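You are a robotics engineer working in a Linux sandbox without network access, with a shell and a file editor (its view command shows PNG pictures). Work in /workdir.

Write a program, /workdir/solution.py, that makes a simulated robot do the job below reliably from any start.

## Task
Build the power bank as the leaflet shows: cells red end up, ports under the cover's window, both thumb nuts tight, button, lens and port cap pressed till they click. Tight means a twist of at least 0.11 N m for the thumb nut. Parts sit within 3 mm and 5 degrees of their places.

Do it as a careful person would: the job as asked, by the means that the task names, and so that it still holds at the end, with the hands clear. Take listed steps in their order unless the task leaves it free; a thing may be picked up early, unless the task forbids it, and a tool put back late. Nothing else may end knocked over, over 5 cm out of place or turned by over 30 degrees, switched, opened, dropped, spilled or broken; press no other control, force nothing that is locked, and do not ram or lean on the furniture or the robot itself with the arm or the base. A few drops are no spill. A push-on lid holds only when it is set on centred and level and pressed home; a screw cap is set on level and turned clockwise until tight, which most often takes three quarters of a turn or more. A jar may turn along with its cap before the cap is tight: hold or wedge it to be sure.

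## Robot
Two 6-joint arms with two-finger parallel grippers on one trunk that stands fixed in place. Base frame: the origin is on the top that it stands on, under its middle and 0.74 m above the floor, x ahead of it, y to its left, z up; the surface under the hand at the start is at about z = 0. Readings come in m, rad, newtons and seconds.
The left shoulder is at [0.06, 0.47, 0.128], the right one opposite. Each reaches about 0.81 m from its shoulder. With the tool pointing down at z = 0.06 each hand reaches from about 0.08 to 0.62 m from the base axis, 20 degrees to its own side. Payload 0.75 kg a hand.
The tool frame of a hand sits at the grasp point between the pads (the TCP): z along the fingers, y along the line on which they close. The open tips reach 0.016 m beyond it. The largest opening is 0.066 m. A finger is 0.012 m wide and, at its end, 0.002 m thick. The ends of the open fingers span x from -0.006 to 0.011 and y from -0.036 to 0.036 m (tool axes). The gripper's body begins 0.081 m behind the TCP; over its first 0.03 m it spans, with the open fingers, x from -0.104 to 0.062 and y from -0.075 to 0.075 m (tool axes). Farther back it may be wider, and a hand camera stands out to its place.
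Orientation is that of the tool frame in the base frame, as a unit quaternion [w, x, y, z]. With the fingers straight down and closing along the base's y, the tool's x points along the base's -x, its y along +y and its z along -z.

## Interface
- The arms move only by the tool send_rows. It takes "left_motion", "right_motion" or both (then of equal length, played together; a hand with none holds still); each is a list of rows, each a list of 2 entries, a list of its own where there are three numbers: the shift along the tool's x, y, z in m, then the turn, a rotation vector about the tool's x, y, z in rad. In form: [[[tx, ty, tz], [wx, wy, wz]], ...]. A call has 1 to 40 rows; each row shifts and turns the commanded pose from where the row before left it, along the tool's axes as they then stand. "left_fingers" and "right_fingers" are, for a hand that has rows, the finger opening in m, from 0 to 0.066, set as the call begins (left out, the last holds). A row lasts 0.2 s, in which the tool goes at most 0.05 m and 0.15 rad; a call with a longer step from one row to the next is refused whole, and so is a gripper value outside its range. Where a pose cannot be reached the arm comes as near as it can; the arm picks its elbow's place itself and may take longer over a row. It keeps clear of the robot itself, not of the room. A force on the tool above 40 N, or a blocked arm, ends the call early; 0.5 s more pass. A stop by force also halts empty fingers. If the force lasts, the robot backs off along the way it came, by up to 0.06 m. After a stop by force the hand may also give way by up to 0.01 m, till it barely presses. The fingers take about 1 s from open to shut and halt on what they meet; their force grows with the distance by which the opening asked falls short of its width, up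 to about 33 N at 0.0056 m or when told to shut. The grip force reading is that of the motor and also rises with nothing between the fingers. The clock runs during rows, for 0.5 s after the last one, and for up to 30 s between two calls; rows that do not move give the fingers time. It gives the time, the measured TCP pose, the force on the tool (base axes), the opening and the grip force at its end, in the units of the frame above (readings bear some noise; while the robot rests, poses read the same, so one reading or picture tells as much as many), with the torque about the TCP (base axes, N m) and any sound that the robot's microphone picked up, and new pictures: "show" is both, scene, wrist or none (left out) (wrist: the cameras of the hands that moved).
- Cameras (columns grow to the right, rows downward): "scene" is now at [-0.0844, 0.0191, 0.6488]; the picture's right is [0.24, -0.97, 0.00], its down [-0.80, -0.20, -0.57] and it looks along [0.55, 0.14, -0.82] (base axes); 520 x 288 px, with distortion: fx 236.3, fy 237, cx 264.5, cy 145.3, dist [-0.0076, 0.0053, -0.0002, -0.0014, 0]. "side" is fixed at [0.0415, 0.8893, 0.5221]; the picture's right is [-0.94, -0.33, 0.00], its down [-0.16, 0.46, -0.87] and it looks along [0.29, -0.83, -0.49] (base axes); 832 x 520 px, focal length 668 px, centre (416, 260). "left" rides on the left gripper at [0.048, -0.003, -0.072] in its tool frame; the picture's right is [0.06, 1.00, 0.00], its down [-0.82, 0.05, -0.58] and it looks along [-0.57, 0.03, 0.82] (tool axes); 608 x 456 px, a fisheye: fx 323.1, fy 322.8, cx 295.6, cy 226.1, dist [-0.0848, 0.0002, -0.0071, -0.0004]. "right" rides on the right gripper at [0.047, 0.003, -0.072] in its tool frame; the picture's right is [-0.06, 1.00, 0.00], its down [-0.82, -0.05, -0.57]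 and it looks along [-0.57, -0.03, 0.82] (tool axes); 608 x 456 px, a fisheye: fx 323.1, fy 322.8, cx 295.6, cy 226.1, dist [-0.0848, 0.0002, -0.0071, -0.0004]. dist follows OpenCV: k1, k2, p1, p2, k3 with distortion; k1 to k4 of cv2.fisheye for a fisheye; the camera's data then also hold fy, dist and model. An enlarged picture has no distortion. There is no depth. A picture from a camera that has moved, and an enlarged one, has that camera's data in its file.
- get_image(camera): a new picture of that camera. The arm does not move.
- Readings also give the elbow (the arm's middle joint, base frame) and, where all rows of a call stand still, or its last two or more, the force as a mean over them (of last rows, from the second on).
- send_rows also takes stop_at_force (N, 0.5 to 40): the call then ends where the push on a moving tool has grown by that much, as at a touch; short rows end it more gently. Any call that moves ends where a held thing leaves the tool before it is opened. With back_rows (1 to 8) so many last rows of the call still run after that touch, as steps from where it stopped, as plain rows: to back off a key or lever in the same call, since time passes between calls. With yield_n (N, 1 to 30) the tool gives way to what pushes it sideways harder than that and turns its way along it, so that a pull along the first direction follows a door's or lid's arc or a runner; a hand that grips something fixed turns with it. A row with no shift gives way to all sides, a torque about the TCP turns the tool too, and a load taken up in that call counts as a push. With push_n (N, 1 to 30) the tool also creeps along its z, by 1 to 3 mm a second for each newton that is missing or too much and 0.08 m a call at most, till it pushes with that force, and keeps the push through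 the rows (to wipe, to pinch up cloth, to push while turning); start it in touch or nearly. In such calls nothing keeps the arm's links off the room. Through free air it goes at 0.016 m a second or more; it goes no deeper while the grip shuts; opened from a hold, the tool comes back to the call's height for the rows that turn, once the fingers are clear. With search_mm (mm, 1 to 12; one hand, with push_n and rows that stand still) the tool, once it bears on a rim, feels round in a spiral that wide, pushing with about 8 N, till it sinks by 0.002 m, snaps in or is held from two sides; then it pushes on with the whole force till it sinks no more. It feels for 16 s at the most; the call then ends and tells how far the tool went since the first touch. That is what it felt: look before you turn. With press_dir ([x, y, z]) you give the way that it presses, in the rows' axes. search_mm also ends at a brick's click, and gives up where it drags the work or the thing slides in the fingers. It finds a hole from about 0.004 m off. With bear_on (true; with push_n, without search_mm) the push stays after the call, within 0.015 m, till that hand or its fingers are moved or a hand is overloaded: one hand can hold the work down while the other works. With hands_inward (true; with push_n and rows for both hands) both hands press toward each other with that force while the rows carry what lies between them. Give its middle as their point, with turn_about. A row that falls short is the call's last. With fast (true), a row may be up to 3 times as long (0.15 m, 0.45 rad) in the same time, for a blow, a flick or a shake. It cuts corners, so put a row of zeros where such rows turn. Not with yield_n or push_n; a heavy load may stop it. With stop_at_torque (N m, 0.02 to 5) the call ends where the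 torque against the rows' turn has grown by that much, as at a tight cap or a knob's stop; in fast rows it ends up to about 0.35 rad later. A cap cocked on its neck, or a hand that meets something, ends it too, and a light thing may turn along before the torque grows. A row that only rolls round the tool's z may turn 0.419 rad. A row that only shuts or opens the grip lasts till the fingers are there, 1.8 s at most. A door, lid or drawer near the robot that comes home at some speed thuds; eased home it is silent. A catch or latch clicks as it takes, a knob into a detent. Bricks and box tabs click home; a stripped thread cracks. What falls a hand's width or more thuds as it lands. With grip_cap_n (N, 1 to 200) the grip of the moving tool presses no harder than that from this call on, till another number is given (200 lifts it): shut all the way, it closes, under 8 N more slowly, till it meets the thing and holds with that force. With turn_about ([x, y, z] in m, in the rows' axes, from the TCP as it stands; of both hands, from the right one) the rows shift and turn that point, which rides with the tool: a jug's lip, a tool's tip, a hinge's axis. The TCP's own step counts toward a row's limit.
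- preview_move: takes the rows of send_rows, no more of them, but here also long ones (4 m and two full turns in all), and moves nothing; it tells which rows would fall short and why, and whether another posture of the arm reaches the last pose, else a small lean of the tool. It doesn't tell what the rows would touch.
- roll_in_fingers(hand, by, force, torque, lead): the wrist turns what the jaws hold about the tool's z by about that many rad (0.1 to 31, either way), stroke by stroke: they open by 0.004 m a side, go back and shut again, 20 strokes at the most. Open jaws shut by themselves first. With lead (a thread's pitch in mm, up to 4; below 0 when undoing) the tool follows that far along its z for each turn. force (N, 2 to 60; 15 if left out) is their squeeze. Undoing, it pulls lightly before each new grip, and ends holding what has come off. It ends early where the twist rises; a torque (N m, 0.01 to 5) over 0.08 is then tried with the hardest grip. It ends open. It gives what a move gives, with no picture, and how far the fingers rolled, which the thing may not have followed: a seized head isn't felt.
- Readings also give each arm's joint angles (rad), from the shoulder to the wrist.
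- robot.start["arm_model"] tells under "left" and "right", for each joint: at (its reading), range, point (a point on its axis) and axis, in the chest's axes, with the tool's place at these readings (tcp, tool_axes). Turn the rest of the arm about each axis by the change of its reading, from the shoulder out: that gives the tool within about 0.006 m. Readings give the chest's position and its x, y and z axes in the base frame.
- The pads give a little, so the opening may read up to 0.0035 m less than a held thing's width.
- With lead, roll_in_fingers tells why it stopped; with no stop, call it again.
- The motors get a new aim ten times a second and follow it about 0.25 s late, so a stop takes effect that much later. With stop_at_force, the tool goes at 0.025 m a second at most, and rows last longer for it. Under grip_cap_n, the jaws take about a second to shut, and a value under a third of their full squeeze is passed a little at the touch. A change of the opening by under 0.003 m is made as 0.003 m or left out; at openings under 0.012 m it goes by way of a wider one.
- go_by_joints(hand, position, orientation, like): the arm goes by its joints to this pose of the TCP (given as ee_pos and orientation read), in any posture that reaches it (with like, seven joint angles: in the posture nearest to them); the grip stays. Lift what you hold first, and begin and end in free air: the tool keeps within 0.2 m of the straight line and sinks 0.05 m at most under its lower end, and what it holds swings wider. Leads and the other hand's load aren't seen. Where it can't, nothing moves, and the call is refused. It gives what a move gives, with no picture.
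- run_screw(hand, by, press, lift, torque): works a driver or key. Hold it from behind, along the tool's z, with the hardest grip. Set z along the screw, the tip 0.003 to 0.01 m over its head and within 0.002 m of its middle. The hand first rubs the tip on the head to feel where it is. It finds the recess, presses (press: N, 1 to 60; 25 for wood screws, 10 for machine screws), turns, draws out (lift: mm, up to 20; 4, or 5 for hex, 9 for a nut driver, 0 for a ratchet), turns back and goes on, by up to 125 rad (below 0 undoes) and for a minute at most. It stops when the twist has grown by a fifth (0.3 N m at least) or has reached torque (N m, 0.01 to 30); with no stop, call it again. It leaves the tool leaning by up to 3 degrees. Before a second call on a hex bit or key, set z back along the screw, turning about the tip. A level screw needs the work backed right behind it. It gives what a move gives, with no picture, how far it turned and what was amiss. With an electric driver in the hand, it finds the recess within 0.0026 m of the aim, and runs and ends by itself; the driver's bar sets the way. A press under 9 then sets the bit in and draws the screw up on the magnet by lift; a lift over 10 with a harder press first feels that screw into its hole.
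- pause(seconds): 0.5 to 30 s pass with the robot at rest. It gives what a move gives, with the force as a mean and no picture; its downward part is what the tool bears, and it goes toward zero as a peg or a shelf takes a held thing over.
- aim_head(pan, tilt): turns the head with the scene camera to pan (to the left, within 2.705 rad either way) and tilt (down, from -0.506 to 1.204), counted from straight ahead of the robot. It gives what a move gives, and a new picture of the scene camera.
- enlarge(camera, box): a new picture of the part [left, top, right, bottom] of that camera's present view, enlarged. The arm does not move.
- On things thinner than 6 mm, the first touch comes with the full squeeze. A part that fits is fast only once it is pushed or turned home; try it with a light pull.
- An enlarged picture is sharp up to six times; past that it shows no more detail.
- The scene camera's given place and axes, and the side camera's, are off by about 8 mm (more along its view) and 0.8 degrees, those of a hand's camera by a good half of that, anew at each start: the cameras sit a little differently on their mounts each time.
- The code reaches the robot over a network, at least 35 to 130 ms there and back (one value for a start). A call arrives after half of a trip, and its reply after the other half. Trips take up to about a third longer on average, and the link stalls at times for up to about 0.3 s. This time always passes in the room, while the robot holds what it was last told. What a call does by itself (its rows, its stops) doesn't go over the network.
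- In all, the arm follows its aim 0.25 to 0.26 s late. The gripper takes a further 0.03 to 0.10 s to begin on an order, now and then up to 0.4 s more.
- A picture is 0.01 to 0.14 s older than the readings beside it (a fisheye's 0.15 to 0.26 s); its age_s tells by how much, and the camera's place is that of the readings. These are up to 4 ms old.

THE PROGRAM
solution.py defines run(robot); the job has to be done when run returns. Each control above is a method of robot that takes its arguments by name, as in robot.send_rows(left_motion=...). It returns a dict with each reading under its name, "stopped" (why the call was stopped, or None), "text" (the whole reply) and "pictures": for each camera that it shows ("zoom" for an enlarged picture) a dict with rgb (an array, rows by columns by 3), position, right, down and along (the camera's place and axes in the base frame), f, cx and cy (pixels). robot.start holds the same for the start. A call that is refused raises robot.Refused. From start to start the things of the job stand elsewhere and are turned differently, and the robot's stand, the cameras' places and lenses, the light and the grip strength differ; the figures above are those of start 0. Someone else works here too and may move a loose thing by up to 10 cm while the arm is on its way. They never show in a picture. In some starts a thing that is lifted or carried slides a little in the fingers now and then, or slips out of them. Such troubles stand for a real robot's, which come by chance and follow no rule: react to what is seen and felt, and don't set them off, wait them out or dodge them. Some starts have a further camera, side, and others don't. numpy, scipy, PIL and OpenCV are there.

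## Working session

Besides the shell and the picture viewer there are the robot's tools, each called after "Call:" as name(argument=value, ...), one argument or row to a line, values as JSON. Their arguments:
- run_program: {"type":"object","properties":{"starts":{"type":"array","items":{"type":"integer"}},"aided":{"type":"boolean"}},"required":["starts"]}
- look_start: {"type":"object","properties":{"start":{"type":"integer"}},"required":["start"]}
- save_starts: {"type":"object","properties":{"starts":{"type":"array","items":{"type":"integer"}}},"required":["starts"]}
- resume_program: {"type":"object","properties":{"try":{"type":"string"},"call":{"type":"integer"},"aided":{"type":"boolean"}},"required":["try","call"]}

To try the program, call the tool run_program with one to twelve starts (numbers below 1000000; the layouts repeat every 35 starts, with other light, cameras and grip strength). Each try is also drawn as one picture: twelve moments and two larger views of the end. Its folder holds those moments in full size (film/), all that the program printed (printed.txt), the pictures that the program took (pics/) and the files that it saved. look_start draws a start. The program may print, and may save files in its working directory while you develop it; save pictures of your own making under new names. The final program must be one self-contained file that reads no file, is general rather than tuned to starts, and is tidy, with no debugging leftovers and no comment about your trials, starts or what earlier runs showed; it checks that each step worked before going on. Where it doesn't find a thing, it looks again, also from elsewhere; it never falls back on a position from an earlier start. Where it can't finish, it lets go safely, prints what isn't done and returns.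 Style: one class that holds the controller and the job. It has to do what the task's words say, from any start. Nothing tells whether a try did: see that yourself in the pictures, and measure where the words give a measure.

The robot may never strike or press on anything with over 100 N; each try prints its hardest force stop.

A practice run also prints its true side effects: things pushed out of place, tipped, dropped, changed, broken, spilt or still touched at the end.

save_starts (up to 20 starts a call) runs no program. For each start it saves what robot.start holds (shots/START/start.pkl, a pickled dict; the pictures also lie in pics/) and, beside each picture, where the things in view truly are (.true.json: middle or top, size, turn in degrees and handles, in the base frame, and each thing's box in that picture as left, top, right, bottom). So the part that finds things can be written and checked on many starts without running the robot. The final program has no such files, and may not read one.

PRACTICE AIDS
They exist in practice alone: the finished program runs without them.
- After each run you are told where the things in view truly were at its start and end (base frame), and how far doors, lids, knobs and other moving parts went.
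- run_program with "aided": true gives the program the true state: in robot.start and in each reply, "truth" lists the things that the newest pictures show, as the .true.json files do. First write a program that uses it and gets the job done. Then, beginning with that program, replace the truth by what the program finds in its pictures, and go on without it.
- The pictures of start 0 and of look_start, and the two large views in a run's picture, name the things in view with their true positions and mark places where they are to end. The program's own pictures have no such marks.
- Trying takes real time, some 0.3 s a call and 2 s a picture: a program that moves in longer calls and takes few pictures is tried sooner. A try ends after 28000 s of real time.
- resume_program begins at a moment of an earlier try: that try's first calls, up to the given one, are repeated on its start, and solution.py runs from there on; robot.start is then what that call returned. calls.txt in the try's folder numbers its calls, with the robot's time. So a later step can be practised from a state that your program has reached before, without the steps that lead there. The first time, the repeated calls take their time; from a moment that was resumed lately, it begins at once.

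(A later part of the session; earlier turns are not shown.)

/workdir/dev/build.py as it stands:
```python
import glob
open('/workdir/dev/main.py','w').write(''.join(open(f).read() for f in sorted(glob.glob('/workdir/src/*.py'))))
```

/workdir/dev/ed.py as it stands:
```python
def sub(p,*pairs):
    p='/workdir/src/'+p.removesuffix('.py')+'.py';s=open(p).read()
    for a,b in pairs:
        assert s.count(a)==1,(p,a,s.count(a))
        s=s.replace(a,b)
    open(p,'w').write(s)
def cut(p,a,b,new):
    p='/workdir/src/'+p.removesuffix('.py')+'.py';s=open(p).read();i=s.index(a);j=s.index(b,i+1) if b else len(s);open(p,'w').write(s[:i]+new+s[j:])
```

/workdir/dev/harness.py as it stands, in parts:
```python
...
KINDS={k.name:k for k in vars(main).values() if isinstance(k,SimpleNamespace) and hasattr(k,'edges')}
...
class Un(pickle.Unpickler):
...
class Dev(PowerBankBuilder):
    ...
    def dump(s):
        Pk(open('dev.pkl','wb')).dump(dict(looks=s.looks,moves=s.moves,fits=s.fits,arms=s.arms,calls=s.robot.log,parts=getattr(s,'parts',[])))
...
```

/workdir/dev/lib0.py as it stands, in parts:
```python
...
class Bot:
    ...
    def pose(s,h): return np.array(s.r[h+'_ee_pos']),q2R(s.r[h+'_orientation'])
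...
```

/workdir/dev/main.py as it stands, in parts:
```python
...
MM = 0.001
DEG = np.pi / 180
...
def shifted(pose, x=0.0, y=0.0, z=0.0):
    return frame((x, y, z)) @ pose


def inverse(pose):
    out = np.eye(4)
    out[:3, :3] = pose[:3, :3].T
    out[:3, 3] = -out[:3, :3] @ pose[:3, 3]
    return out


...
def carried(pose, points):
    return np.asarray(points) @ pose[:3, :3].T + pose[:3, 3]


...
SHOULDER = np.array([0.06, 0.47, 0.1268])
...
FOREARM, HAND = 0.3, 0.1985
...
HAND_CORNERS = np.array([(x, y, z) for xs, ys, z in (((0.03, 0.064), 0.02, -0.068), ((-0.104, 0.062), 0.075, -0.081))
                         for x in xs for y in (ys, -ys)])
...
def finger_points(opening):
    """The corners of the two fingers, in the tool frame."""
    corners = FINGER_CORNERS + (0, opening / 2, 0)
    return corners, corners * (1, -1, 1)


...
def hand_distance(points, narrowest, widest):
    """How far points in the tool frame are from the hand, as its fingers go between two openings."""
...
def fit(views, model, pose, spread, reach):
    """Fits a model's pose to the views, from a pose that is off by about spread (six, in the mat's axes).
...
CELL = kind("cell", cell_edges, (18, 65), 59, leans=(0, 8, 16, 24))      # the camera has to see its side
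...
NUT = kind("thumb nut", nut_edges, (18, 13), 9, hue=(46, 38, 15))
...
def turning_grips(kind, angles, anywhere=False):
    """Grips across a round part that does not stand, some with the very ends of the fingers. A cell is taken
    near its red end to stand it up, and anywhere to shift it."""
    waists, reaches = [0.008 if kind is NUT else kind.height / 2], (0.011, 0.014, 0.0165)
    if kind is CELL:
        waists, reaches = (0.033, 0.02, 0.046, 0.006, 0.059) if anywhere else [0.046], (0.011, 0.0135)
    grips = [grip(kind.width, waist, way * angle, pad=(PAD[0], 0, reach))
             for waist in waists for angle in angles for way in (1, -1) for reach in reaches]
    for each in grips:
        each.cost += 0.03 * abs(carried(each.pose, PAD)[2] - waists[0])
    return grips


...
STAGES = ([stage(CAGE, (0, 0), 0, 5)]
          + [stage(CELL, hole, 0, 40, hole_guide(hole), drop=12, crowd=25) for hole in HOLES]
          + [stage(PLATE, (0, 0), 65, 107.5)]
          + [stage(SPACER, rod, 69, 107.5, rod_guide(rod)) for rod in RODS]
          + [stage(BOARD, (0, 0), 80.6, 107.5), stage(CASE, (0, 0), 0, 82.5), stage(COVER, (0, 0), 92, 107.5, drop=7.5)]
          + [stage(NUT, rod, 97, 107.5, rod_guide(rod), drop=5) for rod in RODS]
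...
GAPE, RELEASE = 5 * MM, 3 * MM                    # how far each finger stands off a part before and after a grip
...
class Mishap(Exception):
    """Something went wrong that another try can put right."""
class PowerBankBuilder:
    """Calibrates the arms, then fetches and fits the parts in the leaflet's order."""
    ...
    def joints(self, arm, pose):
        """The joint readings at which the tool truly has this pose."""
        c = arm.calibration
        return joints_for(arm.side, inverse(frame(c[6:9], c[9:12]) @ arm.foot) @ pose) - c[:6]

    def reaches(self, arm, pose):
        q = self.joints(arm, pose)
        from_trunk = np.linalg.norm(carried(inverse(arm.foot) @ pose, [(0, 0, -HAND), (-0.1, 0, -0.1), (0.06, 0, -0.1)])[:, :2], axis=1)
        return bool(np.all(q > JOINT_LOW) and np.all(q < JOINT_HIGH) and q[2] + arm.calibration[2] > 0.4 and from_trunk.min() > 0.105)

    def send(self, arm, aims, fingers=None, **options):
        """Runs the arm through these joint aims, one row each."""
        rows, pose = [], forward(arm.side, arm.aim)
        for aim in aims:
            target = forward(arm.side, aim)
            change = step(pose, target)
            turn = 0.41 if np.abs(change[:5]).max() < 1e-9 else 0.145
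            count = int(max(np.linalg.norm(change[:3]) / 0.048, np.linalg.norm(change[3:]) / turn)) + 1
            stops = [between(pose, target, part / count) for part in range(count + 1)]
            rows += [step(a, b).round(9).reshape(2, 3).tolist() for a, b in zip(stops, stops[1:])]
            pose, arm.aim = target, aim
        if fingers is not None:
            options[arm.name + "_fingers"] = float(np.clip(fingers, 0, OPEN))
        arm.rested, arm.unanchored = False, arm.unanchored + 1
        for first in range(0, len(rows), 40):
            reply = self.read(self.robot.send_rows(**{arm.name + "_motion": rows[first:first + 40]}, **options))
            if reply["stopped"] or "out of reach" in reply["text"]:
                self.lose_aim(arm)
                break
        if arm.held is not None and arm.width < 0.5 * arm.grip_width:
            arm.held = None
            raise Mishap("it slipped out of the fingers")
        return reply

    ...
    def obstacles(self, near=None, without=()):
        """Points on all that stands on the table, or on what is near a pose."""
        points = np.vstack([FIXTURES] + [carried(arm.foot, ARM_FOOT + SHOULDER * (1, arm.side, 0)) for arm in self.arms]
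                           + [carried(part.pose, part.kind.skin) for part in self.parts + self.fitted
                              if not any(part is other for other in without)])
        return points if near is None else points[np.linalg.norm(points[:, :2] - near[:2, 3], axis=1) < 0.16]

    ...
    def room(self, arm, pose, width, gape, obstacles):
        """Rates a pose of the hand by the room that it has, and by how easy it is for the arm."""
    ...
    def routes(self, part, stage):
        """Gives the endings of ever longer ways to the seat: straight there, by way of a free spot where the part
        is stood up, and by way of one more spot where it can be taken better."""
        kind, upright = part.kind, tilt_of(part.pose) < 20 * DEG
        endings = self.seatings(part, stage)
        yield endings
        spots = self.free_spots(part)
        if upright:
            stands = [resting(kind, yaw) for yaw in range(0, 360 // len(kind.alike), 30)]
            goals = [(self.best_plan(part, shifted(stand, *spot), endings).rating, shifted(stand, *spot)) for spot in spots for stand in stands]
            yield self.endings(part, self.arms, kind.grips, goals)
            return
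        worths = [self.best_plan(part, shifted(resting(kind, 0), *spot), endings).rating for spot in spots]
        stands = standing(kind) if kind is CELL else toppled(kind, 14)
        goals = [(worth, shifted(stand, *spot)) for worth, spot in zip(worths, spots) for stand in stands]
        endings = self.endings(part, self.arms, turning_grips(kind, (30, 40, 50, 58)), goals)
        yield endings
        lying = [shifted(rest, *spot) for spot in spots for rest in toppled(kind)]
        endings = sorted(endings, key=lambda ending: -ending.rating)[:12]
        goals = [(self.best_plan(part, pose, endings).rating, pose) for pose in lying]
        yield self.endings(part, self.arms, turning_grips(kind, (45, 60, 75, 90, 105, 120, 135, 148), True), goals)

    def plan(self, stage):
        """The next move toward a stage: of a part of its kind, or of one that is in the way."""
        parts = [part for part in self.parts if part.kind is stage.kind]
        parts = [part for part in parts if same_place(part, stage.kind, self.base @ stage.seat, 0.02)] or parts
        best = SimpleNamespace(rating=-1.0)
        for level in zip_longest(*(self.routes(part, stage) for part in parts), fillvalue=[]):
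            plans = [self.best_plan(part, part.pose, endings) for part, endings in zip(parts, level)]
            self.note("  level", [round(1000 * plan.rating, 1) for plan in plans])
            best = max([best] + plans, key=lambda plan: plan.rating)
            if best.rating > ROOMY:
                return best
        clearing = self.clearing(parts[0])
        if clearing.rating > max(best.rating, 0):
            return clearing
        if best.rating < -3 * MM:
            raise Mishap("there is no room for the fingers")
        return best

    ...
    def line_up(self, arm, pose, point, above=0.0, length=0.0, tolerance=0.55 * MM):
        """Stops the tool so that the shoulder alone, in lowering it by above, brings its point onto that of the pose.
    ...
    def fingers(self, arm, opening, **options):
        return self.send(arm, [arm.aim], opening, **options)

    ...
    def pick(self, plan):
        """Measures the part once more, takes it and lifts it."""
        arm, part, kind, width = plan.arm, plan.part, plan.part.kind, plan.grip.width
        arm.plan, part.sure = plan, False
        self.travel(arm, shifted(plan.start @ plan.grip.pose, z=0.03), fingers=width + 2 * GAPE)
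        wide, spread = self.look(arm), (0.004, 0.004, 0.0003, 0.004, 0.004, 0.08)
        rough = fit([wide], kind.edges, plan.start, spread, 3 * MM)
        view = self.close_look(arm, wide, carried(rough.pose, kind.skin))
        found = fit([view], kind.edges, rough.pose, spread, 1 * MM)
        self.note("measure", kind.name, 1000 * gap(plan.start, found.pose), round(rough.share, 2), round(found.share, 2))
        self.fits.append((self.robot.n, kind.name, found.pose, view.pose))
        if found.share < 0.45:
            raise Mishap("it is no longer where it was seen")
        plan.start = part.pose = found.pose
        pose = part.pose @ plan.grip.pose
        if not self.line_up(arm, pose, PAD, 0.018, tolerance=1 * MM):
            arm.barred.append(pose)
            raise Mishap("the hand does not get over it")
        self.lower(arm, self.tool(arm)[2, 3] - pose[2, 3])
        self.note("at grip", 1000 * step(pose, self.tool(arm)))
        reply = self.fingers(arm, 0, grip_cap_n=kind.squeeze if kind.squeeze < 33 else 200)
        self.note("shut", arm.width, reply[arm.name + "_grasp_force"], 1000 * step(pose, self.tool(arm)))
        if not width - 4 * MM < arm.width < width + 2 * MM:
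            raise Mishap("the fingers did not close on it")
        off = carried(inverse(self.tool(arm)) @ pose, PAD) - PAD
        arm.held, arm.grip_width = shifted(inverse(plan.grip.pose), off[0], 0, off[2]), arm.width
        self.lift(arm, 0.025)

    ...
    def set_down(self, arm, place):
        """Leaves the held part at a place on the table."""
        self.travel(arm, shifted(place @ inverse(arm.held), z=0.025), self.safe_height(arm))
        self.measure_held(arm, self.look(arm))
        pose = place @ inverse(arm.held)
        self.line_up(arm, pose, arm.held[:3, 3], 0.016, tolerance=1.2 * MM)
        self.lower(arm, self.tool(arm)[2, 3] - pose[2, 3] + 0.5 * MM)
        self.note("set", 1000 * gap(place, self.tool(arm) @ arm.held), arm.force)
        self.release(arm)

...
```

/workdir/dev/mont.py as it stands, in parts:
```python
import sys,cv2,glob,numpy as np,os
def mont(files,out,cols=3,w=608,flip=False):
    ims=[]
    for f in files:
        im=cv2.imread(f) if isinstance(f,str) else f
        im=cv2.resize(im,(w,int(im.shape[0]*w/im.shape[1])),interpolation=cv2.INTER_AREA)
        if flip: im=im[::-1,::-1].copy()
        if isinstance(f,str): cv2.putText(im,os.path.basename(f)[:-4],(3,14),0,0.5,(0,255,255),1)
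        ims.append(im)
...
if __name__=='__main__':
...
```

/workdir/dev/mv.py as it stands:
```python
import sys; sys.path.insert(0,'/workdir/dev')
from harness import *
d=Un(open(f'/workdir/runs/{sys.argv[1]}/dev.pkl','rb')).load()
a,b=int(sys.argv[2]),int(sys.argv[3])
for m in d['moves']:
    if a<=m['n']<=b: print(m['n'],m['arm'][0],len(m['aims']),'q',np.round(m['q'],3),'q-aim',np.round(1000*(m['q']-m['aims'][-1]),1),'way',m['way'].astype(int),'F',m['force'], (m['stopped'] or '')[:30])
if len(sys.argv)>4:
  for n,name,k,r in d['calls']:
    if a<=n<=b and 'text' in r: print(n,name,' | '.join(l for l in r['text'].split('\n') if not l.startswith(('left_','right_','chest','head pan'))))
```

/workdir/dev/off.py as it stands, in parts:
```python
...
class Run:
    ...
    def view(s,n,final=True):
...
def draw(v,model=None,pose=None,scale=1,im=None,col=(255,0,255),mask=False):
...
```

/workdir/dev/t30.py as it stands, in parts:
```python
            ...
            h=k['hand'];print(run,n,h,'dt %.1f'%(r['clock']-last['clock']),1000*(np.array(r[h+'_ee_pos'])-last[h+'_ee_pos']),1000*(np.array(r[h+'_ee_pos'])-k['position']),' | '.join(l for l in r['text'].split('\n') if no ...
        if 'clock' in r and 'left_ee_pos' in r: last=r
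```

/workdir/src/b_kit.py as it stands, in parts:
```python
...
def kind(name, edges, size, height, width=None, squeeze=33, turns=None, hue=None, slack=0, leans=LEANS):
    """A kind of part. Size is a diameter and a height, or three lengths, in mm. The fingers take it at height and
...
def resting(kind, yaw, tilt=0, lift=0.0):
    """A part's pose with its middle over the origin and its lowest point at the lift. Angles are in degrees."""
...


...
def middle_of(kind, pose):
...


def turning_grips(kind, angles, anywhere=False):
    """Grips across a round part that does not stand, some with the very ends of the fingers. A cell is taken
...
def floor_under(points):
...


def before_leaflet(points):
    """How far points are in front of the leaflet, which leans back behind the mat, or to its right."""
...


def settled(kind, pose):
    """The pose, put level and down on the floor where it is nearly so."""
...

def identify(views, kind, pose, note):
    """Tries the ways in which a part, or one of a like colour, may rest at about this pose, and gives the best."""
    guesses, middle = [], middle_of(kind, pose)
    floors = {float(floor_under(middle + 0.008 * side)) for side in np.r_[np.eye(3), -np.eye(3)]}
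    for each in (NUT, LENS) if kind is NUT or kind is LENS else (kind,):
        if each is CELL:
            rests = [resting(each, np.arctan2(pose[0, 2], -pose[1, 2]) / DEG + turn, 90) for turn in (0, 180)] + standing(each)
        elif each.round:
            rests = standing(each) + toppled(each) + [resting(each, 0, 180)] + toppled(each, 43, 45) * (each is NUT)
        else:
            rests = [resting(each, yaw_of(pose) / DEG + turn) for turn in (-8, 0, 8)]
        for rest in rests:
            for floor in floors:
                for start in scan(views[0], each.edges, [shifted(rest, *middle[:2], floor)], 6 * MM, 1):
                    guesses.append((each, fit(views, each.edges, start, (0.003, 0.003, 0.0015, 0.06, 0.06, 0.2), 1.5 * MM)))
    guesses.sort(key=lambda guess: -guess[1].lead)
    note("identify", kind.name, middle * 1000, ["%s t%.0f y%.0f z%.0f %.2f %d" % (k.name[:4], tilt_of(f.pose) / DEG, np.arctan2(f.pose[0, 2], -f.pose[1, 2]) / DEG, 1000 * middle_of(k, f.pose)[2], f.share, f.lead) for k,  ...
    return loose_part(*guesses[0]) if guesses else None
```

```bash
cd /workdir; python3 dev/mv.py 046_start63 636 652 t | cut -c1-330; cd dev; python3 - <<'E'
from off import *
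r=Run('046_start63')
for n,name,k,x in r.calls:
    if 636<=n<=652 and 'left_grip_width' in x: print(n,name,x['left_grip_width'],x['left_grasp_force'],x['left_ee_pos'],x.get('heard'),k.get('left_fingers'),k.get('grip_cap_n'))
ims=[]
for l in r.looks:
    if 630<=l['n']<=675 and l['box'] is None:
        im=draw(r.view(l['n']));cv2.putText(im,str(l['n']),(3,32),0,1.1,(0,255,255),2);ims.append(im)
mont(ims[:8],'/workdir/tmp/b.jpg',4,350)
E
```

```text
636 l 7 q [ 0.16  0.07  1.92  0.08  1.13 -1.36] q-aim [ 0.4  1.8  8.8  4.8 -9.6  1.2] way [-1  1  0  0  0  0] F [-2.7  1.8  1.3] 
637 l 1 q [ 0.16  0.07  1.91  0.07  1.13 -1.36] q-aim [ 1.8  3.2  8.1  2.2 -7.5  3.4] way [-1  1  0  0  0  0] F [-2.3 -0.2  3.3] 
638 l 4 q [ 0.16  0.05  1.86  0.07  1.22 -1.36] q-aim [ 3.4 38.8 15.7  2.4 -7.2  0.2] way [-1 -1 -1  0  1  0] F [ -0.8   0.3 -10.1] 
639 l 12 q [ 0.28 -0.03  1.56  0.07  1.59 -1.23] q-aim [-588.7  -91.5   53.1   11.4   70.2 -579.3] way [0 0 0 0 0 0] F [ 3.7 -0.6  2.7] stopped in row 5 (left hand): 
645 l 1 q [ 0.16  0.04  1.86  0.07  1.22 -1.36] q-aim [ 1.4  3.  -0.1 -3.   4.   4.6] way [ 1  1  1  0 -1 -1] F [-1.7  1.   2.2] 
646 l 4 q [ 0.16  0.02  1.79  0.07  1.32 -1.36] q-aim [-1.6 31.2 15.8  2.5 -3.4  1.4] way [ 1 -1 -1  0  1 -1] F [-0.1  1.  -7.9] 
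647 l 14 q [-0.06 -0.05  1.79  0.05  1.82 -0.02] q-aim [ 5.7 28.7 -5.   0.1 -2.7 -5.5] way [-1 -1  1 -1  1  1] F [11.2 -0.2  2.1] 
650 l 3 q [-0.08 -0.28  1.96  0.07  1.52 -0.03] q-aim [ 2.5 27.3 -4.6 -1.7 10.1  3.9] way [-1 -1  1  1 -1 -1] F [10.2  0.6  5.3] 
636 send_rows clock: 897.4 | left joints allow a turn about the tool's z of: [1.571, -4.363]
637 send_rows clock: 898.7 | left joints allow a turn about the tool's z of: [1.571, -4.363]
638 send_rows clock: 900.1 | left joints allow a turn about the tool's z of: [1.571, -4.363]
639 send_rows clock: 902.3 | left joints allow a turn about the tool's z of: [1.745, -4.189] | stopped in row 5 (left hand): the held thing left the tool; the commanded pose is now the measured one
640 pause clock: 903.3
641 get_image taken
642 enlarge 0.77 times; it has an f, cx and cy of its own
643 go_by_joints clock: 904.8
644 send_rows clock: 906.5 | left joints allow a turn about the tool's z of: [1.571, -4.363]
645 send_rows clock: 908.1 | left joints allow a turn about the tool's z of: [1.571, -4.363]
646 send_rows clock: 909.5 | left joints allow a turn about the tool's z of: [1.571, -4.363]
647 send_rows clock: 912.8 | left joints allow a turn about the tool's z of: [2.967, -2.967]
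648 pause clock: 913.9
649 get_image taken
650 send_rows clock: 915.1 | left joints allow a turn about the tool's z of: [2.967, -2.967]
651 pause clock: 916.2
652 get_image taken
636 send_rows 0.0658 0.1 [0.4138, 0.4005, 0.1022] None None None
637 send_rows 0.0578 13.0 [0.4136, 0.4005, 0.1019] None 0.0 15
638 send_rows 0.0578 13.0 [0.414, 0.4, 0.1244] None None None
639 send_rows 0.0341 0.1 [0.3959, 0.3587, 0.2418] None None None
640 pause 0.0135 0.1 [0.3961, 0.3587, 0.2418] None None None
643 go_by_joints 0.0 18.9 [0.3959, 0.3588, 0.2419] None None None
644 send_rows 0.0 18.7 [0.412, 0.4, 0.1285] None None None
645 send_rows 0.0657 0.0 [0.4119, 0.3996, 0.1263] None 0.066 None
646 send_rows 0.0657 0.0 [0.4115, 0.3986, 0.1565] None None None
647 send_rows 0.0657 0.1 [0.3206, 0.4769, 0.1979] None 0.066 None
648 pause 0.0657 0.0 [0.3199, 0.4771, 0.1978] None None None
650 send_rows 0.0657 0.2 [0.3203, 0.476, 0.1997] None 0.066 None
651 pause 0.0657 0.1 [0.32, 0.476, 0.1997] None None None
```

View /workdir/tmp/b.jpg

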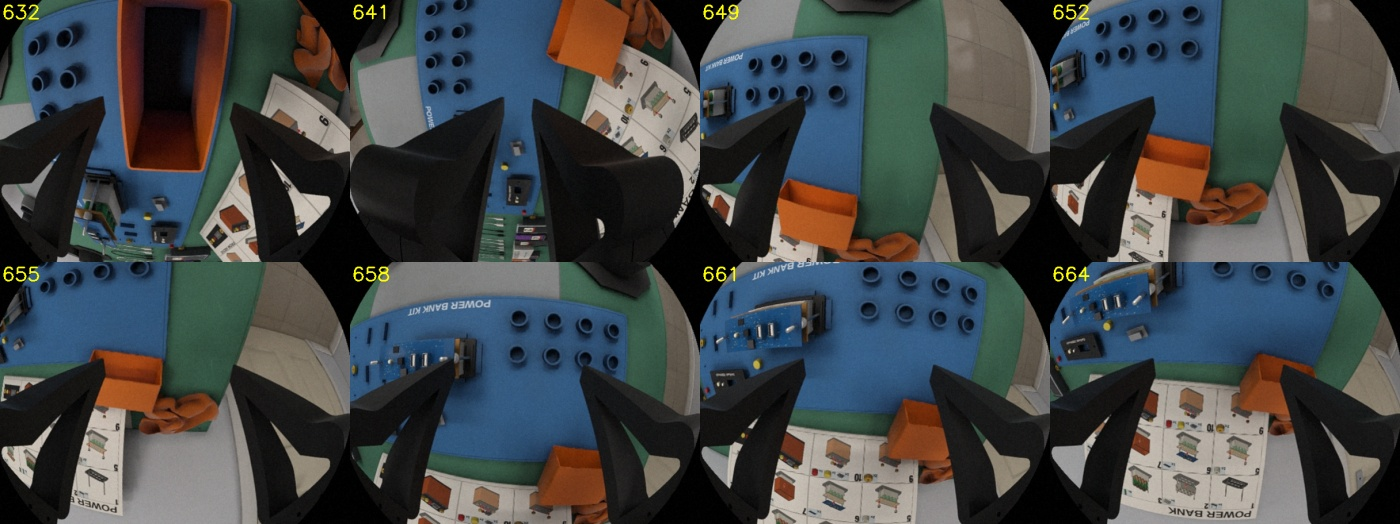

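View /workdir/tmp/a.jpg

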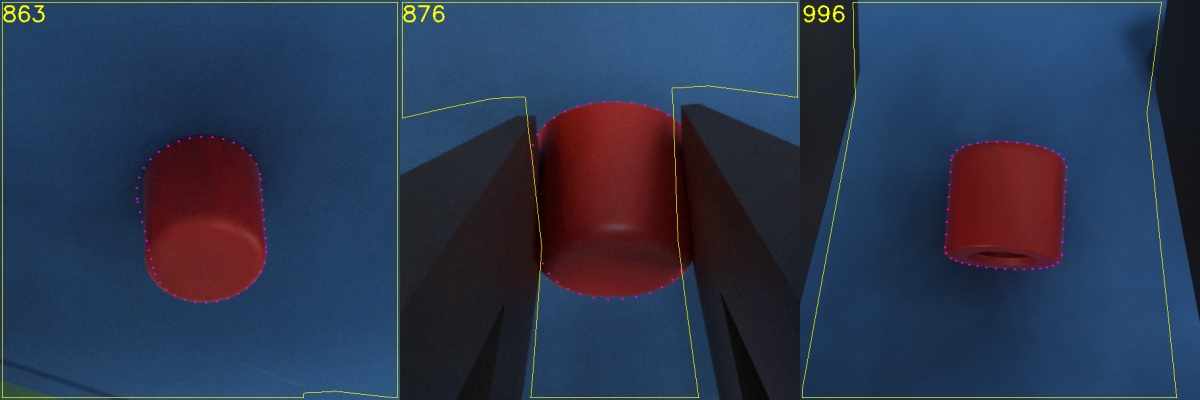

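```bash
cd /workdir; grep "identify" runs/046_start62/log.txt | head -12 | cut -c1-260; grep "identify button" runs/046_start6[45]/log.txt | cut -c1-260;  grep "identify button" runs/046_start86/log.txt | cut -c1-260; cd dev; cat > t52.py <<'E'
from off import *
r=Run(sys.argv[1]);ims=[]
for n in map(int,sys.argv[2:]):
    ns=[l['n'] for l in r.looks if l['box'] is not None and l['n']<=n][-2:]
    for k in ns:
        im=draw(r.view(k,False));cv2.putText(im,str(k),(3,32),0,1.1,(0,255,255),2);ims.append(im)
mont(ims,'/workdir/tmp/a.jpg',4,340)
E
```

```text
109 identify port cap [402.5 150.5  16. ] ['port t1 y104 z15 0.99 156', 'port t1 y104 z15 0.99 156', 'port t1 y104 z15 0.99 156']
118 identify button [429.5 -92.5  14. ] ['butt t94 y-54 z14 0.74 46', 'butt t1 y-139 z13 0.73 44', 'butt t86 y-46 z14 0.73 44', 'butt t84 y38 z13 0.72 42', 'butt t94 y134 z14 0.64 32']
129 identify lens [429.5 108.5  14. ] ['lens t0 y-155 z14 1.00 96', 'lens t180 y15 z14 0.75 64', 'lens t79 y-162 z15 0.59 18', 'lens t92 y-180 z16 0.56 12', 'lens t86 y-83 z16 0.52 4']
138 identify thumb nut [ 336.5 -106.    14.5] ['thum t3 y13 z14 0.59 22', 'thum t179 y120 z16 0.53 6', 'thum t100 y-92 z16 0.50 1', 'lens t2 y-60 z15 0.41 -18', 'thum t41 y93 z17 0.41 -20']
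146 identify thumb nut [ 398.  -116.5   14.5] ['thum t3 y-39 z14 0.62 28', 'thum t103 y-95 z16 0.58 17', 'thum t92 y139 z16 0.46 -10', 'thum t178 y-72 z16 0.45 -12', 'thum t98 y126 z16 0.44 -15']
154 identify spacer [ 297.5  -139.     13.93] ['spac t1 y131 z14 0.99 122', 'spac t179 y-50 z14 0.99 122', 'spac t89 y-3 z14 0.70 42', 'spac t91 y177 z14 0.70 42', 'spac t92 y88 z15 0.66 34']
162 identify spacer [213.5  -74.5   13.93] ['spac t0 y59 z14 1.00 124', 'spac t180 y-122 z14 1.00 124', 'spac t86 y-34 z14 0.70 44', 'spac t94 y146 z14 0.69 42', 'spac t91 y58 z15 0.66 34']
902 identify button [238.13  72.36  44.63] ['butt t89 y178 z14 0.16 -66', 'butt t88 y-91 z15 0.15 -68', 'butt t89 y-7 z15 0.14 -70', 'butt t91 y-146 z14 0.11 -74', 'butt t91 y-53 z14 0.09 -78']
988 identify button [260.    66.5   14.42] ['butt t90 y56 z15 0.99 94', 'butt t90 y56 z15 0.99 94', 'butt t90 y56 z15 0.99 94', 'butt t91 y-124 z15 0.85 78', 'butt t91 y-124 z15 0.85 78']
1176 identify button [260.    66.5   14.42] ['butt t90 y56 z15 1.00 96', 'butt t90 y56 z15 1.00 96', 'butt t90 y57 z15 1.00 96', 'butt t90 y-124 z15 0.86 80', 'butt t90 y-124 z15 0.86 80']
1363 identify button [260.    66.5   14.42] ['butt t90 y57 z15 0.93 82', 'butt t90 y57 z15 0.93 82', 'butt t90 y56 z15 0.92 80', 'butt t90 y-123 z15 0.84 76', 'butt t90 y-123 z15 0.83 74']
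1550 identify button [260.    66.5   14.42] ['butt t89 y59 z15 0.79 56', 'butt t90 y57 z15 0.75 48', 'butt t90 y57 z15 0.75 48', 'butt t91 y-121 z15 0.66 36', 'butt t90 y-123 z15 0.64 32']
runs/046_start64/log.txt:118 identify button [ 468.5 -155.5    6. ] ['butt t90 y3 z7 0.73 52', 'butt t90 y-177 z6 0.69 36', 'butt t87 y-11 z6 0.41 -18', 'butt t93 y169 z6 0.39 -24', 'butt t9 y-93 z6 0.30 -38']
runs/046_start64/log.txt:909 identify button [ 468.5 -155.5    6. ] ['butt t90 y3 z7 0.73 52', 'butt t90 y-177 z7 0.69 36', 'butt t85 y-9 z6 0.42 -16', 'butt t94 y169 z6 0.38 -28', 'butt t91 y-163 z7 0.33 -32']
runs/046_start65/log.txt:118 identify button [429.5 -92.5  14. ] ['butt t0 y-111 z13 0.92 80', 'butt t94 y-53 z14 0.76 50', 'butt t180 y68 z13 0.69 48', 'butt t86 y-47 z14 0.73 44', 'butt t84 y38 z13 0.72 42']
runs/046_start65/log.txt:932 identify button [383.  -41.5  14. ] ['butt t1 y-150 z13 0.76 50', 'butt t93 y-53 z14 0.72 42', 'butt t87 y-45 z15 0.72 42', 'butt t86 y38 z13 0.69 36', 'butt t94 y135 z15 0.64 32']
117 identify button [ 438.5  -148.      6.42] ['butt t88 y-0 z6 0.83 74', 'butt t89 y0 z6 0.83 74', 'butt t93 y180 z6 0.88 72', 'butt t91 y-180 z6 0.85 68', 'butt t96 y176 z6 0.78 54']
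901 identify button [440.74  10.84  14.42] ['butt t97 y-95 z14 0.88 72', 'butt t90 y-88 z15 0.83 64', 'butt t83 y85 z14 0.75 56', 'butt t95 y91 z14 0.73 52', 'butt t90 y91 z15 0.72 50']
929 identify button [240.17  69.37  15.34] ['butt t0 y-131 z13 0.94 84', 'butt t85 y52 z14 0.78 54', 'butt t180 y52 z13 0.70 52', 'butt t94 y-40 z14 0.75 48', 'butt t86 y-33 z14 0.74 46']
```

```bash
cd /workdir/dev; cat > t52.py <<'E'
from off import *
ims=[]
for a in sys.argv[1:]:
    name,n=a.split(':');r=Run(name);n=int(n)
    ns=[l['n'] for l in r.looks if l['box'] is not None and l['n']<=n][-2:]
    for k in ns:
        im=draw(r.view(k,False));cv2.putText(im,name[-2:]+' '+str(k),(3,32),0,1.1,(0,255,255),2);ims.append(im)
mont(ims,'/workdir/tmp/a.jpg',4,340)
E
python3 t52.py 046_start62:118 046_start62:138 046_start65:932 046_start86:901 046_start64:118 046_start62:146
```

```text
(no output)
```

View /workdir/tmp/a.jpg

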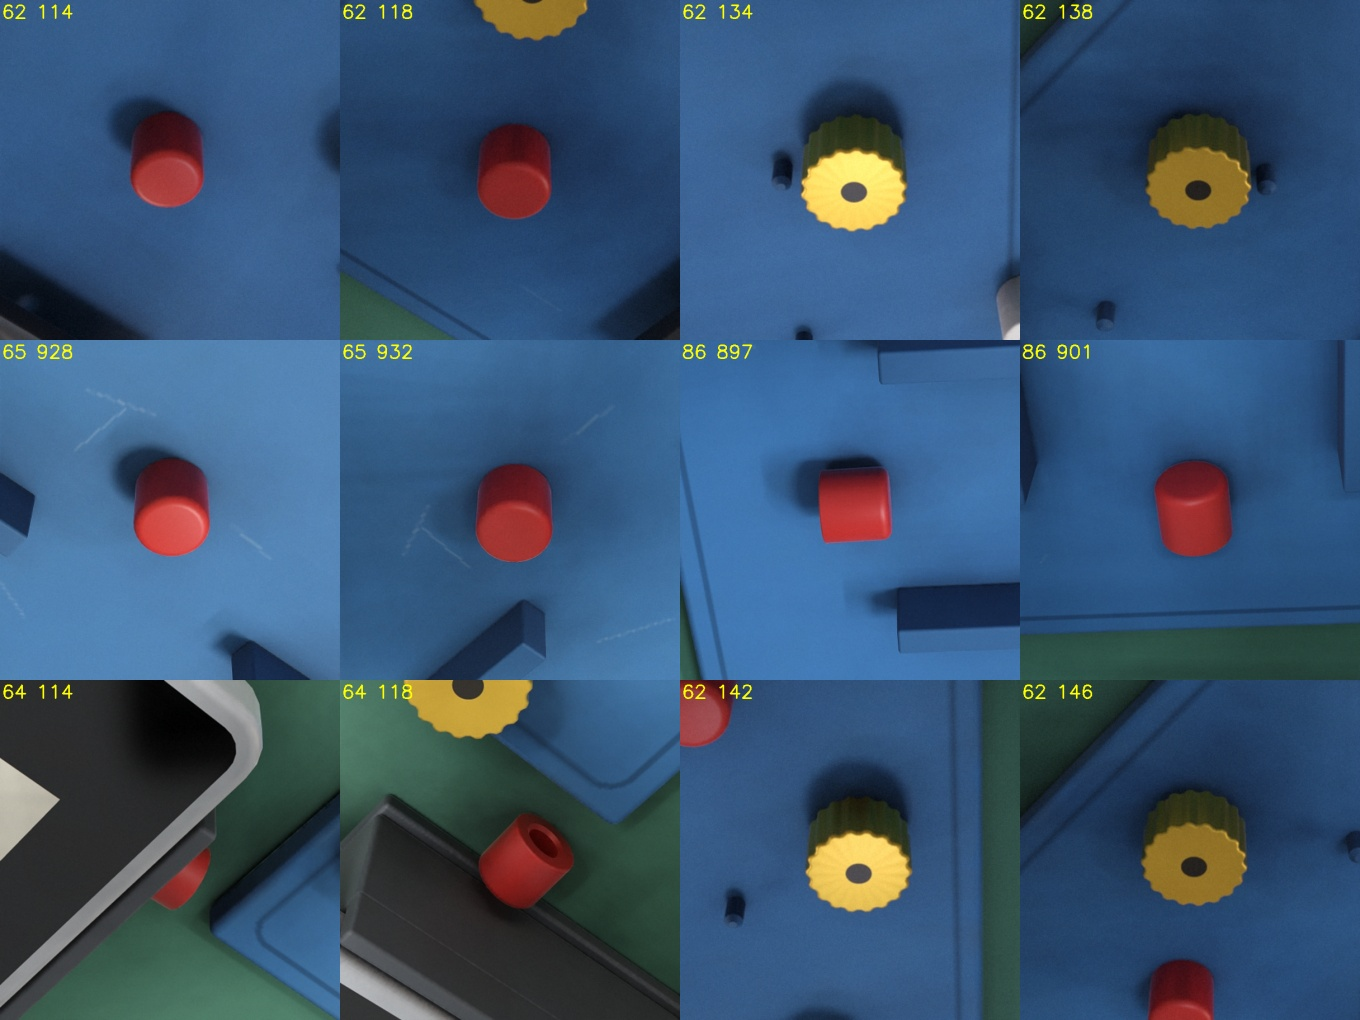

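```bash
cd /workdir; for f in runs/03[79]*/log.txt runs/04[456]*/log.txt; do if grep -q "left the tool\|slipped" $f; then echo "== $f"; awk '/PLAN/{p=$0} /left the tool|slipped/{print substr(p,1,110); print substr($0,1,100); f=1} f&&/PLAN/{print "   next:", substr($0,1,130); f=0}' $f; fi; done; cat > dev/t53.py <<'E'
from off import *
n,d=Un(open(f'/workdir/runs/{sys.argv[1]}/ck_{sys.argv[2]}.pkl','rb')).load();b=PowerBankBuilder.__new__(PowerBankBuilder);b.__dict__.update(d);b.note=print
st=STAGES[len(b.fitted)];p=[p for p in b.parts if p.kind is st.kind][0];print(1000*middle_of(p.kind,p.pose))
ob=b.obstacles(p.pose,[p]);out=[]
for a in b.arms:
 for g in turning_grips(p.kind,(45,60,75,90,105,120,135),True):
  for each in p.pose@p.kind.alike:
    T=each@g.pose
    if abs(each[2,0])<.12 and T[2,2]<-.4 and b.reaches(a,T):
        q=b.joints(a,T)+a.calibration[:6];w=g.width+2*GAPE;c=carried(T,np.vstack([*finger_points(w),HAND_CORNERS]))
        out.append((1000*b.room(a,T,g.width,GAPE,ob),a.side,np.arctan2(-T[1,2],-T[2,2])/DEG,1000*g.cost,b.reaches(a,shifted(T,z=.04)),1000*(c[:,2]-floor_under(c)).min(),1000*before_leaflet(c).min(),1000*hand_distance(carried(inverse(T),ob),g.width,w).min(),1000*hand_distance(carried(inverse(T),ob),g.width,w-.004).min(),*q))
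print('room side lean cost up floor leaflet hand hand3 q')
for o in sorted(out)[::-1][:12]: print(np.array(o))
t=time.time()
try: pl=b.plan(st);print(pl.arm.name,pl.rating*1000,pl.end[:3,3],time.time()-t)
except Mishap as m: print(m)
E
cd dev; python3 t53.py 046_start64 17
```

```text
== runs/037_start38/log.txt
219 PLAN left cell fit 5.0 alpha 0 [299.93 340.12   8.  ] [318.18 159.79  27.98] tilts 0 0
  [228] stopped: stopped in row 4 (left hand): the held thing left the tool; the commanded pose is n
219 PLAN left cell fit 5.0 alpha 0 [299.93 340.12   8.  ] [318.18 159.79  27.98] tilts 0 0
228 MISHAP it slipped out of the fingers
   next: 285 PLAN left cell fit 5.0 alpha 0 [247.94 339.83   8.  ] [318.18 159.79  27.98] tilts 0 0
== runs/044_start59/log.txt
539 PLAN left case fit 5.0 alpha 0 [412.96 405.26   8.  ] [306.93 170.77  16.17] tilts 0 0
  [548] stopped: stopped in row 4 (left hand): the held thing left the tool; the commanded pose is n
539 PLAN left case fit 5.0 alpha 0 [412.96 405.26   8.  ] [306.93 170.77  16.17] tilts 0 0
549 MISHAP it slipped out of the fingers
   next: 589 PLAN left case fit 5.0 alpha 0 [412.3  405.19   8.  ] [306.93 170.77  16.17] tilts 0 0
== runs/044_start87/log.txt
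480 PLAN left cell fit 4.4 alpha 24 [360.62 408.68   8.  ] [296.39 202.72  28.02] tilts 24 24
  [489] stopped: stopped in row 4 (left hand): the held thing left the tool; the commanded pose is n
480 PLAN left cell fit 4.4 alpha 24 [360.62 408.68   8.  ] [296.39 202.72  28.02] tilts 24 24
489 MISHAP it slipped out of the fingers
   next: 549 PLAN left cell fit 4.4 alpha 24 [359.42 409.21   8.  ] [296.39 202.72  28.02] tilts 24 24
== runs/045_start58/log.txt
189 PLAN left cell fit 4.9 alpha 0 [248.18 289.5    8.  ] [318.62 138.42  27.88] tilts 0 0
  [198] stopped: stopped in row 4 (left hand): the held thing left the tool; the commanded pose is n
189 PLAN left cell fit 4.9 alpha 0 [248.18 289.5    8.  ] [318.62 138.42  27.88] tilts 0 0
198 MISHAP it slipped out of the fingers
   next: 240 PLAN left cell fit 4.9 alpha 0 [300.15 439.17   8.  ] [318.62 138.42  27.88] tilts 0 0
== runs/046_start63/log.txt
629 PLAN left case fit 5.1 alpha 0 [412.62 404.67   8.  ] [307.8  169.38  15.78] tilts 0 0
  [639] stopped: stopped in row 5 (left hand): the held thing left the tool; the commanded pose is n
[ 471.62 -156.14    6.42]
room side lean cost up floor leaflet hand hand3 q
[-2.26 -1.   14.98  1.14  1.    4.61 -1.42 -0.2  -0.2   0.72  0.85  0.93 -0.2   1.52  2.27]
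[-3.42 -1.   14.98  0.62  1.    2.19 -2.59 -1.16 -1.16  0.71  0.85  0.94 -0.21  1.51  2.27]
[-4.82 -1.   14.98  0.    1.   -0.7  -3.98 -2.32 -2.32  0.71  0.85  0.95 -0.21  1.5   2.27]
[-5.64 -1.   14.98  1.14  1.    4.61 -5.02 -0.2  -0.2   0.72  0.87  0.9  -0.2   1.53 -0.87]
[-5.81 -1.   -0.    1.1   1.    6.42  8.49 -5.66 -4.23  0.64  0.72  1.16  0.    1.26 -0.98]
[-5.99 -1.    0.    1.1   1.    6.42  6.29 -5.66 -4.23  0.63  0.71  1.18  0.    1.25  2.15]
[-6.8  -1.   -0.    0.6   1.    3.92  7.32 -6.65 -5.2   0.64  0.72  1.16  0.    1.25 -0.98]
[-6.81 -1.   14.98  0.62  1.    2.19 -6.18 -1.16 -1.16  0.72  0.87  0.91 -0.2   1.52 -0.87]
[-6.97 -1.    0.    0.6   1.    3.92  5.12 -6.65 -5.2   0.63  0.71  1.18  0.    1.24  2.15]
[-7.99 -1.   -0.    0.    1.    0.92  5.91 -7.84 -6.36  0.64  0.72  1.16  0.    1.25 -0.98]
[-8.16 -1.    0.    0.    1.    0.92  3.71 -7.84 -6.36  0.63  0.71  1.18  0.    1.24  2.15]
[-8.21 -1.   14.98  0.    1.   -0.7  -7.58 -2.32 -2.32  0.72  0.87  0.92 -0.2   1.51 -0.87]
  level [np.float64(-999.5)]
  level [np.float64(-9.3)]
  level [np.float64(-3.3)]
there is no room for the fingers
```

```bash
cd /workdir/dev; cp main.py old_main.py; python3 - <<'E'
from ed import *
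sub('c_ctl',('''        from_trunk = np.linalg.norm(carried(inverse(arm.foot) @ pose, [(0, 0, -HAND), (-0.1, 0, -0.1), (0.06, 0, -0.1)])[:, :2], axis=1)
''','''        wrist, *hand = carried(inverse(arm.foot) @ pose, [(0, 0, -HAND), (-0.1, 0, -0.1), (0.06, 0, -0.1)])
        from_trunk = np.hypot(*np.r_[hand, np.linspace(wrist, SHOULDER * (1, arm.side, 1), 12)].T[:2])
'''),
('''        if arm.held is not None and arm.width < 0.5 * arm.grip_width:''','''        if arm.held is not None and (arm.width < 0.5 * arm.grip_width or "left the tool" in str(reply["stopped"])):'''))
sub('b_kit',('''    """Grips across a round part that does not stand, some with the very ends of the fingers. A cell is taken
    near its red end to stand it up, and anywhere to shift it."""
    waists, reaches = [0.008 if kind is NUT else kind.height / 2], (0.011, 0.014, 0.0165)
''','''    """Grips across a round part that does not stand, some with the very ends of the fingers. It is taken at its
    waist to stand it up (a cell near its red end), and anywhere to shift it."""
    waists, reaches = (8 * MM if kind is NUT else kind.height / 2) + np.array((0, 3, -3)[:1 + 2 * anywhere]) * MM, (0.011, 0.014, 0.0165)
'''))
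sub('e_plan',('if best.rating < -3 * MM:','if best.rating < -5 * MM:'))
sub('f_hand',('''        self.line_up(arm, pose, arm.held[:3, 3], 0.016, tolerance=1.2 * MM)
''','''        if not self.line_up(arm, pose, arm.held[:3, 3], 0.016, tolerance=1.2 * MM):
            arm.barred.append(pose)
            raise Mishap("the hand does not get to a free place")
'''))
E
python3 build.py; python3 t53.py 046_start64 17
cat > t54.py <<'E'
from off import *
import re
cases=[]
for d in sorted(glob.glob('/workdir/runs/04[456]*')+glob.glob('/workdir/runs/039*')):
    r=Run(d)
    for line in open(d+'/log.txt'):
        m=re.match(r"(\d+) identify (.*?) \[(.*?)\] \['(\w+) t(\d+) y(-?\d+) z(-?\d+) (\S+) (-?\d+)'",line)
        if m:
            n=int(m[1]);ns=[l['n'] for l in r.looks if l['box'] is not None and l['n']<=n][-2:]
            cases.append((d[-11:],n,m[2],np.array(m[3].split(),float),m[4],int(m[5]),int(m[6]),int(m[7]),float(m[8]),ns))
pickle.dump(cases,open('/workdir/tmp/ids.pkl','wb'));print(len(cases))
E
python3 t54.py
```

```text
[ 471.62 -156.14    6.42]
room side lean cost up floor leaflet hand hand3 q
[-2.12 -1.   14.98  1.23  1.    4.61 -1.28  2.45  2.77  0.72  0.86  0.91 -0.2   1.53  2.27]
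[-2.26 -1.   14.98  1.14  1.    4.61 -1.42 -0.2  -0.2   0.72  0.85  0.93 -0.2   1.52  2.27]
[-3.12 -1.   -0.    1.19  1.    6.42  8.63 -2.97 -2.97  0.64  0.72  1.15  0.    1.26 -0.97]
[-3.28 -1.   14.98  0.71  1.    2.19 -2.45  1.48  1.8   0.72  0.86  0.92 -0.2   1.52  2.27]
[-3.3  -1.    0.    1.19  1.    6.42  6.43 -2.97 -2.97  0.64  0.71  1.17  0.    1.25  2.16]
[-3.42 -1.   14.98  0.62  1.    2.19 -2.59 -1.16 -1.16  0.71  0.85  0.94 -0.21  1.51  2.27]
[-4.   -1.   14.98  1.15  1.    4.61 -1.56 -3.16 -2.94  0.71  0.84  0.95 -0.21  1.51  2.26]
[-4.09 -1.   -0.    0.69  1.    3.92  7.46 -3.94 -3.94  0.64  0.73  1.15  0.    1.26 -0.97]
[-4.26 -1.    0.    0.69  1.    3.92  5.26 -3.94 -3.94  0.64  0.72  1.17  0.    1.25  2.16]
[-4.68 -1.   14.98  0.09  1.   -0.7  -3.84  0.32  0.65  0.72  0.86  0.93 -0.2   1.51  2.27]
[-4.82 -1.   14.98  0.    1.   -0.7  -3.98 -2.32 -2.32  0.71  0.85  0.95 -0.21  1.5   2.27]
[-4.96 -1.   14.98  0.67  1.    2.19 -2.73 -4.13 -3.93  0.71  0.84  0.95 -0.21  1.5   2.26]
  level [np.float64(-999.5)]
  level [np.float64(-9.3)]
  level [np.float64(-3.3)]
right -3.2564040486063717 [ 0.43 -0.09  0.01] 24.901347875595093
295
```

```bash
cd /workdir/dev; python3 - <<'E'
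from ed import *
sub('e_plan',('(45, 60, 75, 90, 105, 120, 135, 148)','(45, 60, 75, 82, 90, 98, 105, 120, 135, 148)'))
sub('b_kit',('''    guesses.sort(key=lambda guess: -guess[1].lead)
''','''    guesses = [(each, refit(views, each, settled(each, found.pose))) for each, found in sorted(guesses, key=lambda guess: -guess[1].lead)[:10]]
    guesses.sort(key=lambda guess: -guess[1].lead)
'''),
('''def identify(views''','''def refit(views, kind, pose):
    """Rates a pose by each view on its own, since the views disagree by what the arm's calibration misses."""
    fits = [fit([view], kind.edges, pose, (0.001, 0.001, 0.0002, 0.01, 0.01, 0.04), 1.5 * MM) for view in views]
    return SimpleNamespace(pose=pose, share=np.mean([each.share for each in fits]), lead=sum(each.lead for each in fits))


def identify(views'''))
E
python3 build.py; cat > t55.py <<'E'
from off import *
cases=pickle.load(open('/workdir/tmp/ids.pkl','rb'))[int(sys.argv[1])::2];last=None;res=[]
for d,n,name,mid,k,t,y,z,sh,ns in cases:
    if d!=last: r=Run(d);last=d
    vs=[r.view(x,False) for x in ns];kind=KINDS[name]
    p=resting(kind,y,90 if kind is CELL else 0);p=shifted(p,*(mid/1000-middle_of(kind,p)))
    out=[];identify(vs,kind,p,lambda *w:out.append(w[-1]))
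    G=[g.split() for g in out[0]]
    if not G: continue
    key=lambda g:(g[0],round(int(g[1][1:])/45)%(4 if g[0]=='spac' else 8))
    other=next((g for g in G if key(g)!=key(G[0])),None)
    margin=int(G[0][-1])-int(other[-1]) if other else 99
    changed=key(G[0])!=key([k,'t%d'%t])
    print('%s %d %-9s old %s t%d %.2f | new %s | next %s | margin %d %s'%(d,n,name,k,t,sh,' '.join(G[0]),' '.join(other or []),margin,'CHANGED'*changed),flush=True)
E
(python3 t55.py 0 > ../tmp/i0.txt &  python3 t55.py 1 > ../tmp/i1.txt; wait); cat ../tmp/i[01].txt | sort | awk '{m=$NF=="CHANGED"?-1:$NF} m<22 {print}' | cut -c1-170; cat ../tmp/i[01].txt | wc -l
```

```text
039_start46 126 lens      old lens t0 0.00 | new lens t0 y180 z14 0.00 -96 | next lens t90 y150 z16 0.00 -96 | margin 0 
044_start67 156 thumb nut old thum t19 0.75 | new thum t19 y-15 z8 0.82 76 | next thum t27 y-10 z8 0.79 70 | margin 6 
044_start87 157 thumb nut old lens t0 0.00 | new lens t0 y180 z14 0.00 -96 | next lens t90 y0 z16 0.00 -96 | margin 0 
045_start71 144 thumb nut old lens t0 0.00 | new lens t0 y180 z14 0.00 -96 | next lens t90 y-150 z16 0.00 -96 | margin 0 
046_start62 118 button    old butt t94 0.74 | new butt t0 y180 z14 1.00 96 | next butt t180 y40 z14 0.75 64 | margin 32 CHANGED
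046_start65 138 thumb nut old thum t26 0.81 | new thum t20 y7 z8 0.82 76 | next thum t26 y11 z8 0.79 70 | margin 6 CHANGED
295
```

```bash
cd /workdir/dev; python3 t52.py 045_start71:144 044_start87:157 039_start46:126; grep -h "identify" ../runs/045_start71/log.txt ../runs/044_start87/log.txt ../runs/039_start46/log.txt | grep "thumb\|lens" | cut -c1-110
```

```text
125 identify lens [380. 107.  14.] ['lens t0 y-66 z13 0.78 54', 'lens t180 y106 z13 0.59 24', 'lens t88 y179 z
136 identify thumb nut [ 308.  -151.     6.5] ['thum t2 y5 z7 0.66 38', 'thum t175 y-50 z8 0.54 9', 'thum t102
144 identify thumb nut [ 426.5 -124.    14.5] ['lens t0 y180 z14 0.00 -96', 'lens t90 y-150 z16 0.00 -96', 'le
724 identify thumb nut [ 401.  -107.5   14.5] ['thum t1 y54 z14 0.79 70', 'thum t177 y156 z16 0.55 12', 'thum 
140 identify lens [428.  108.5  14. ] ['lens t5 y95 z14 0.76 50', 'lens t179 y-77 z13 0.56 16', 'lens t87 y180
149 identify thumb nut [ 293.  -127.    14.5] ['thum t1 y-45 z15 0.72 54', 'thum t100 y-93 z16 0.52 5', 'thum 
157 identify thumb nut [ 401.  -130.    14.5] ['lens t0 y180 z14 0.00 -96', 'lens t90 y0 z16 0.00 -96', 'lens 
540 identify lens [428.  108.5  14. ] ['lens t2 y96 z14 0.88 72', 'lens t178 y-85 z14 0.67 44', 'lens t89 y-17
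549 identify thumb nut [ 416.  -104.5   14.5] ['thum t3 y-46 z14 0.77 64', 'thum t170 y125 z17 0.60 24', 'thum
126 identify lens [416. 110.  14.] ['lens t0 y180 z14 0.00 -96', 'lens t90 y150 z16 0.00 -96', 'lens t90 y180 
137 identify lens [ 291.5 -122.5   14. ] ['thum t2 y-23 z15 0.72 54', 'thum t100 y-93 z16 0.51 2', 'thum t178 
145 identify lens [ 434.  -139.    15.9] ['thum t2 y166 z15 0.82 76', 'thum t176 y24 z17 0.58 20', 'thum t97 y
941 identify lens [444.5 189.5  14. ] ['lens t0 y-86 z14 1.00 96', 'lens t180 y94 z14 0.75 64', 'lens t89 y97 
```

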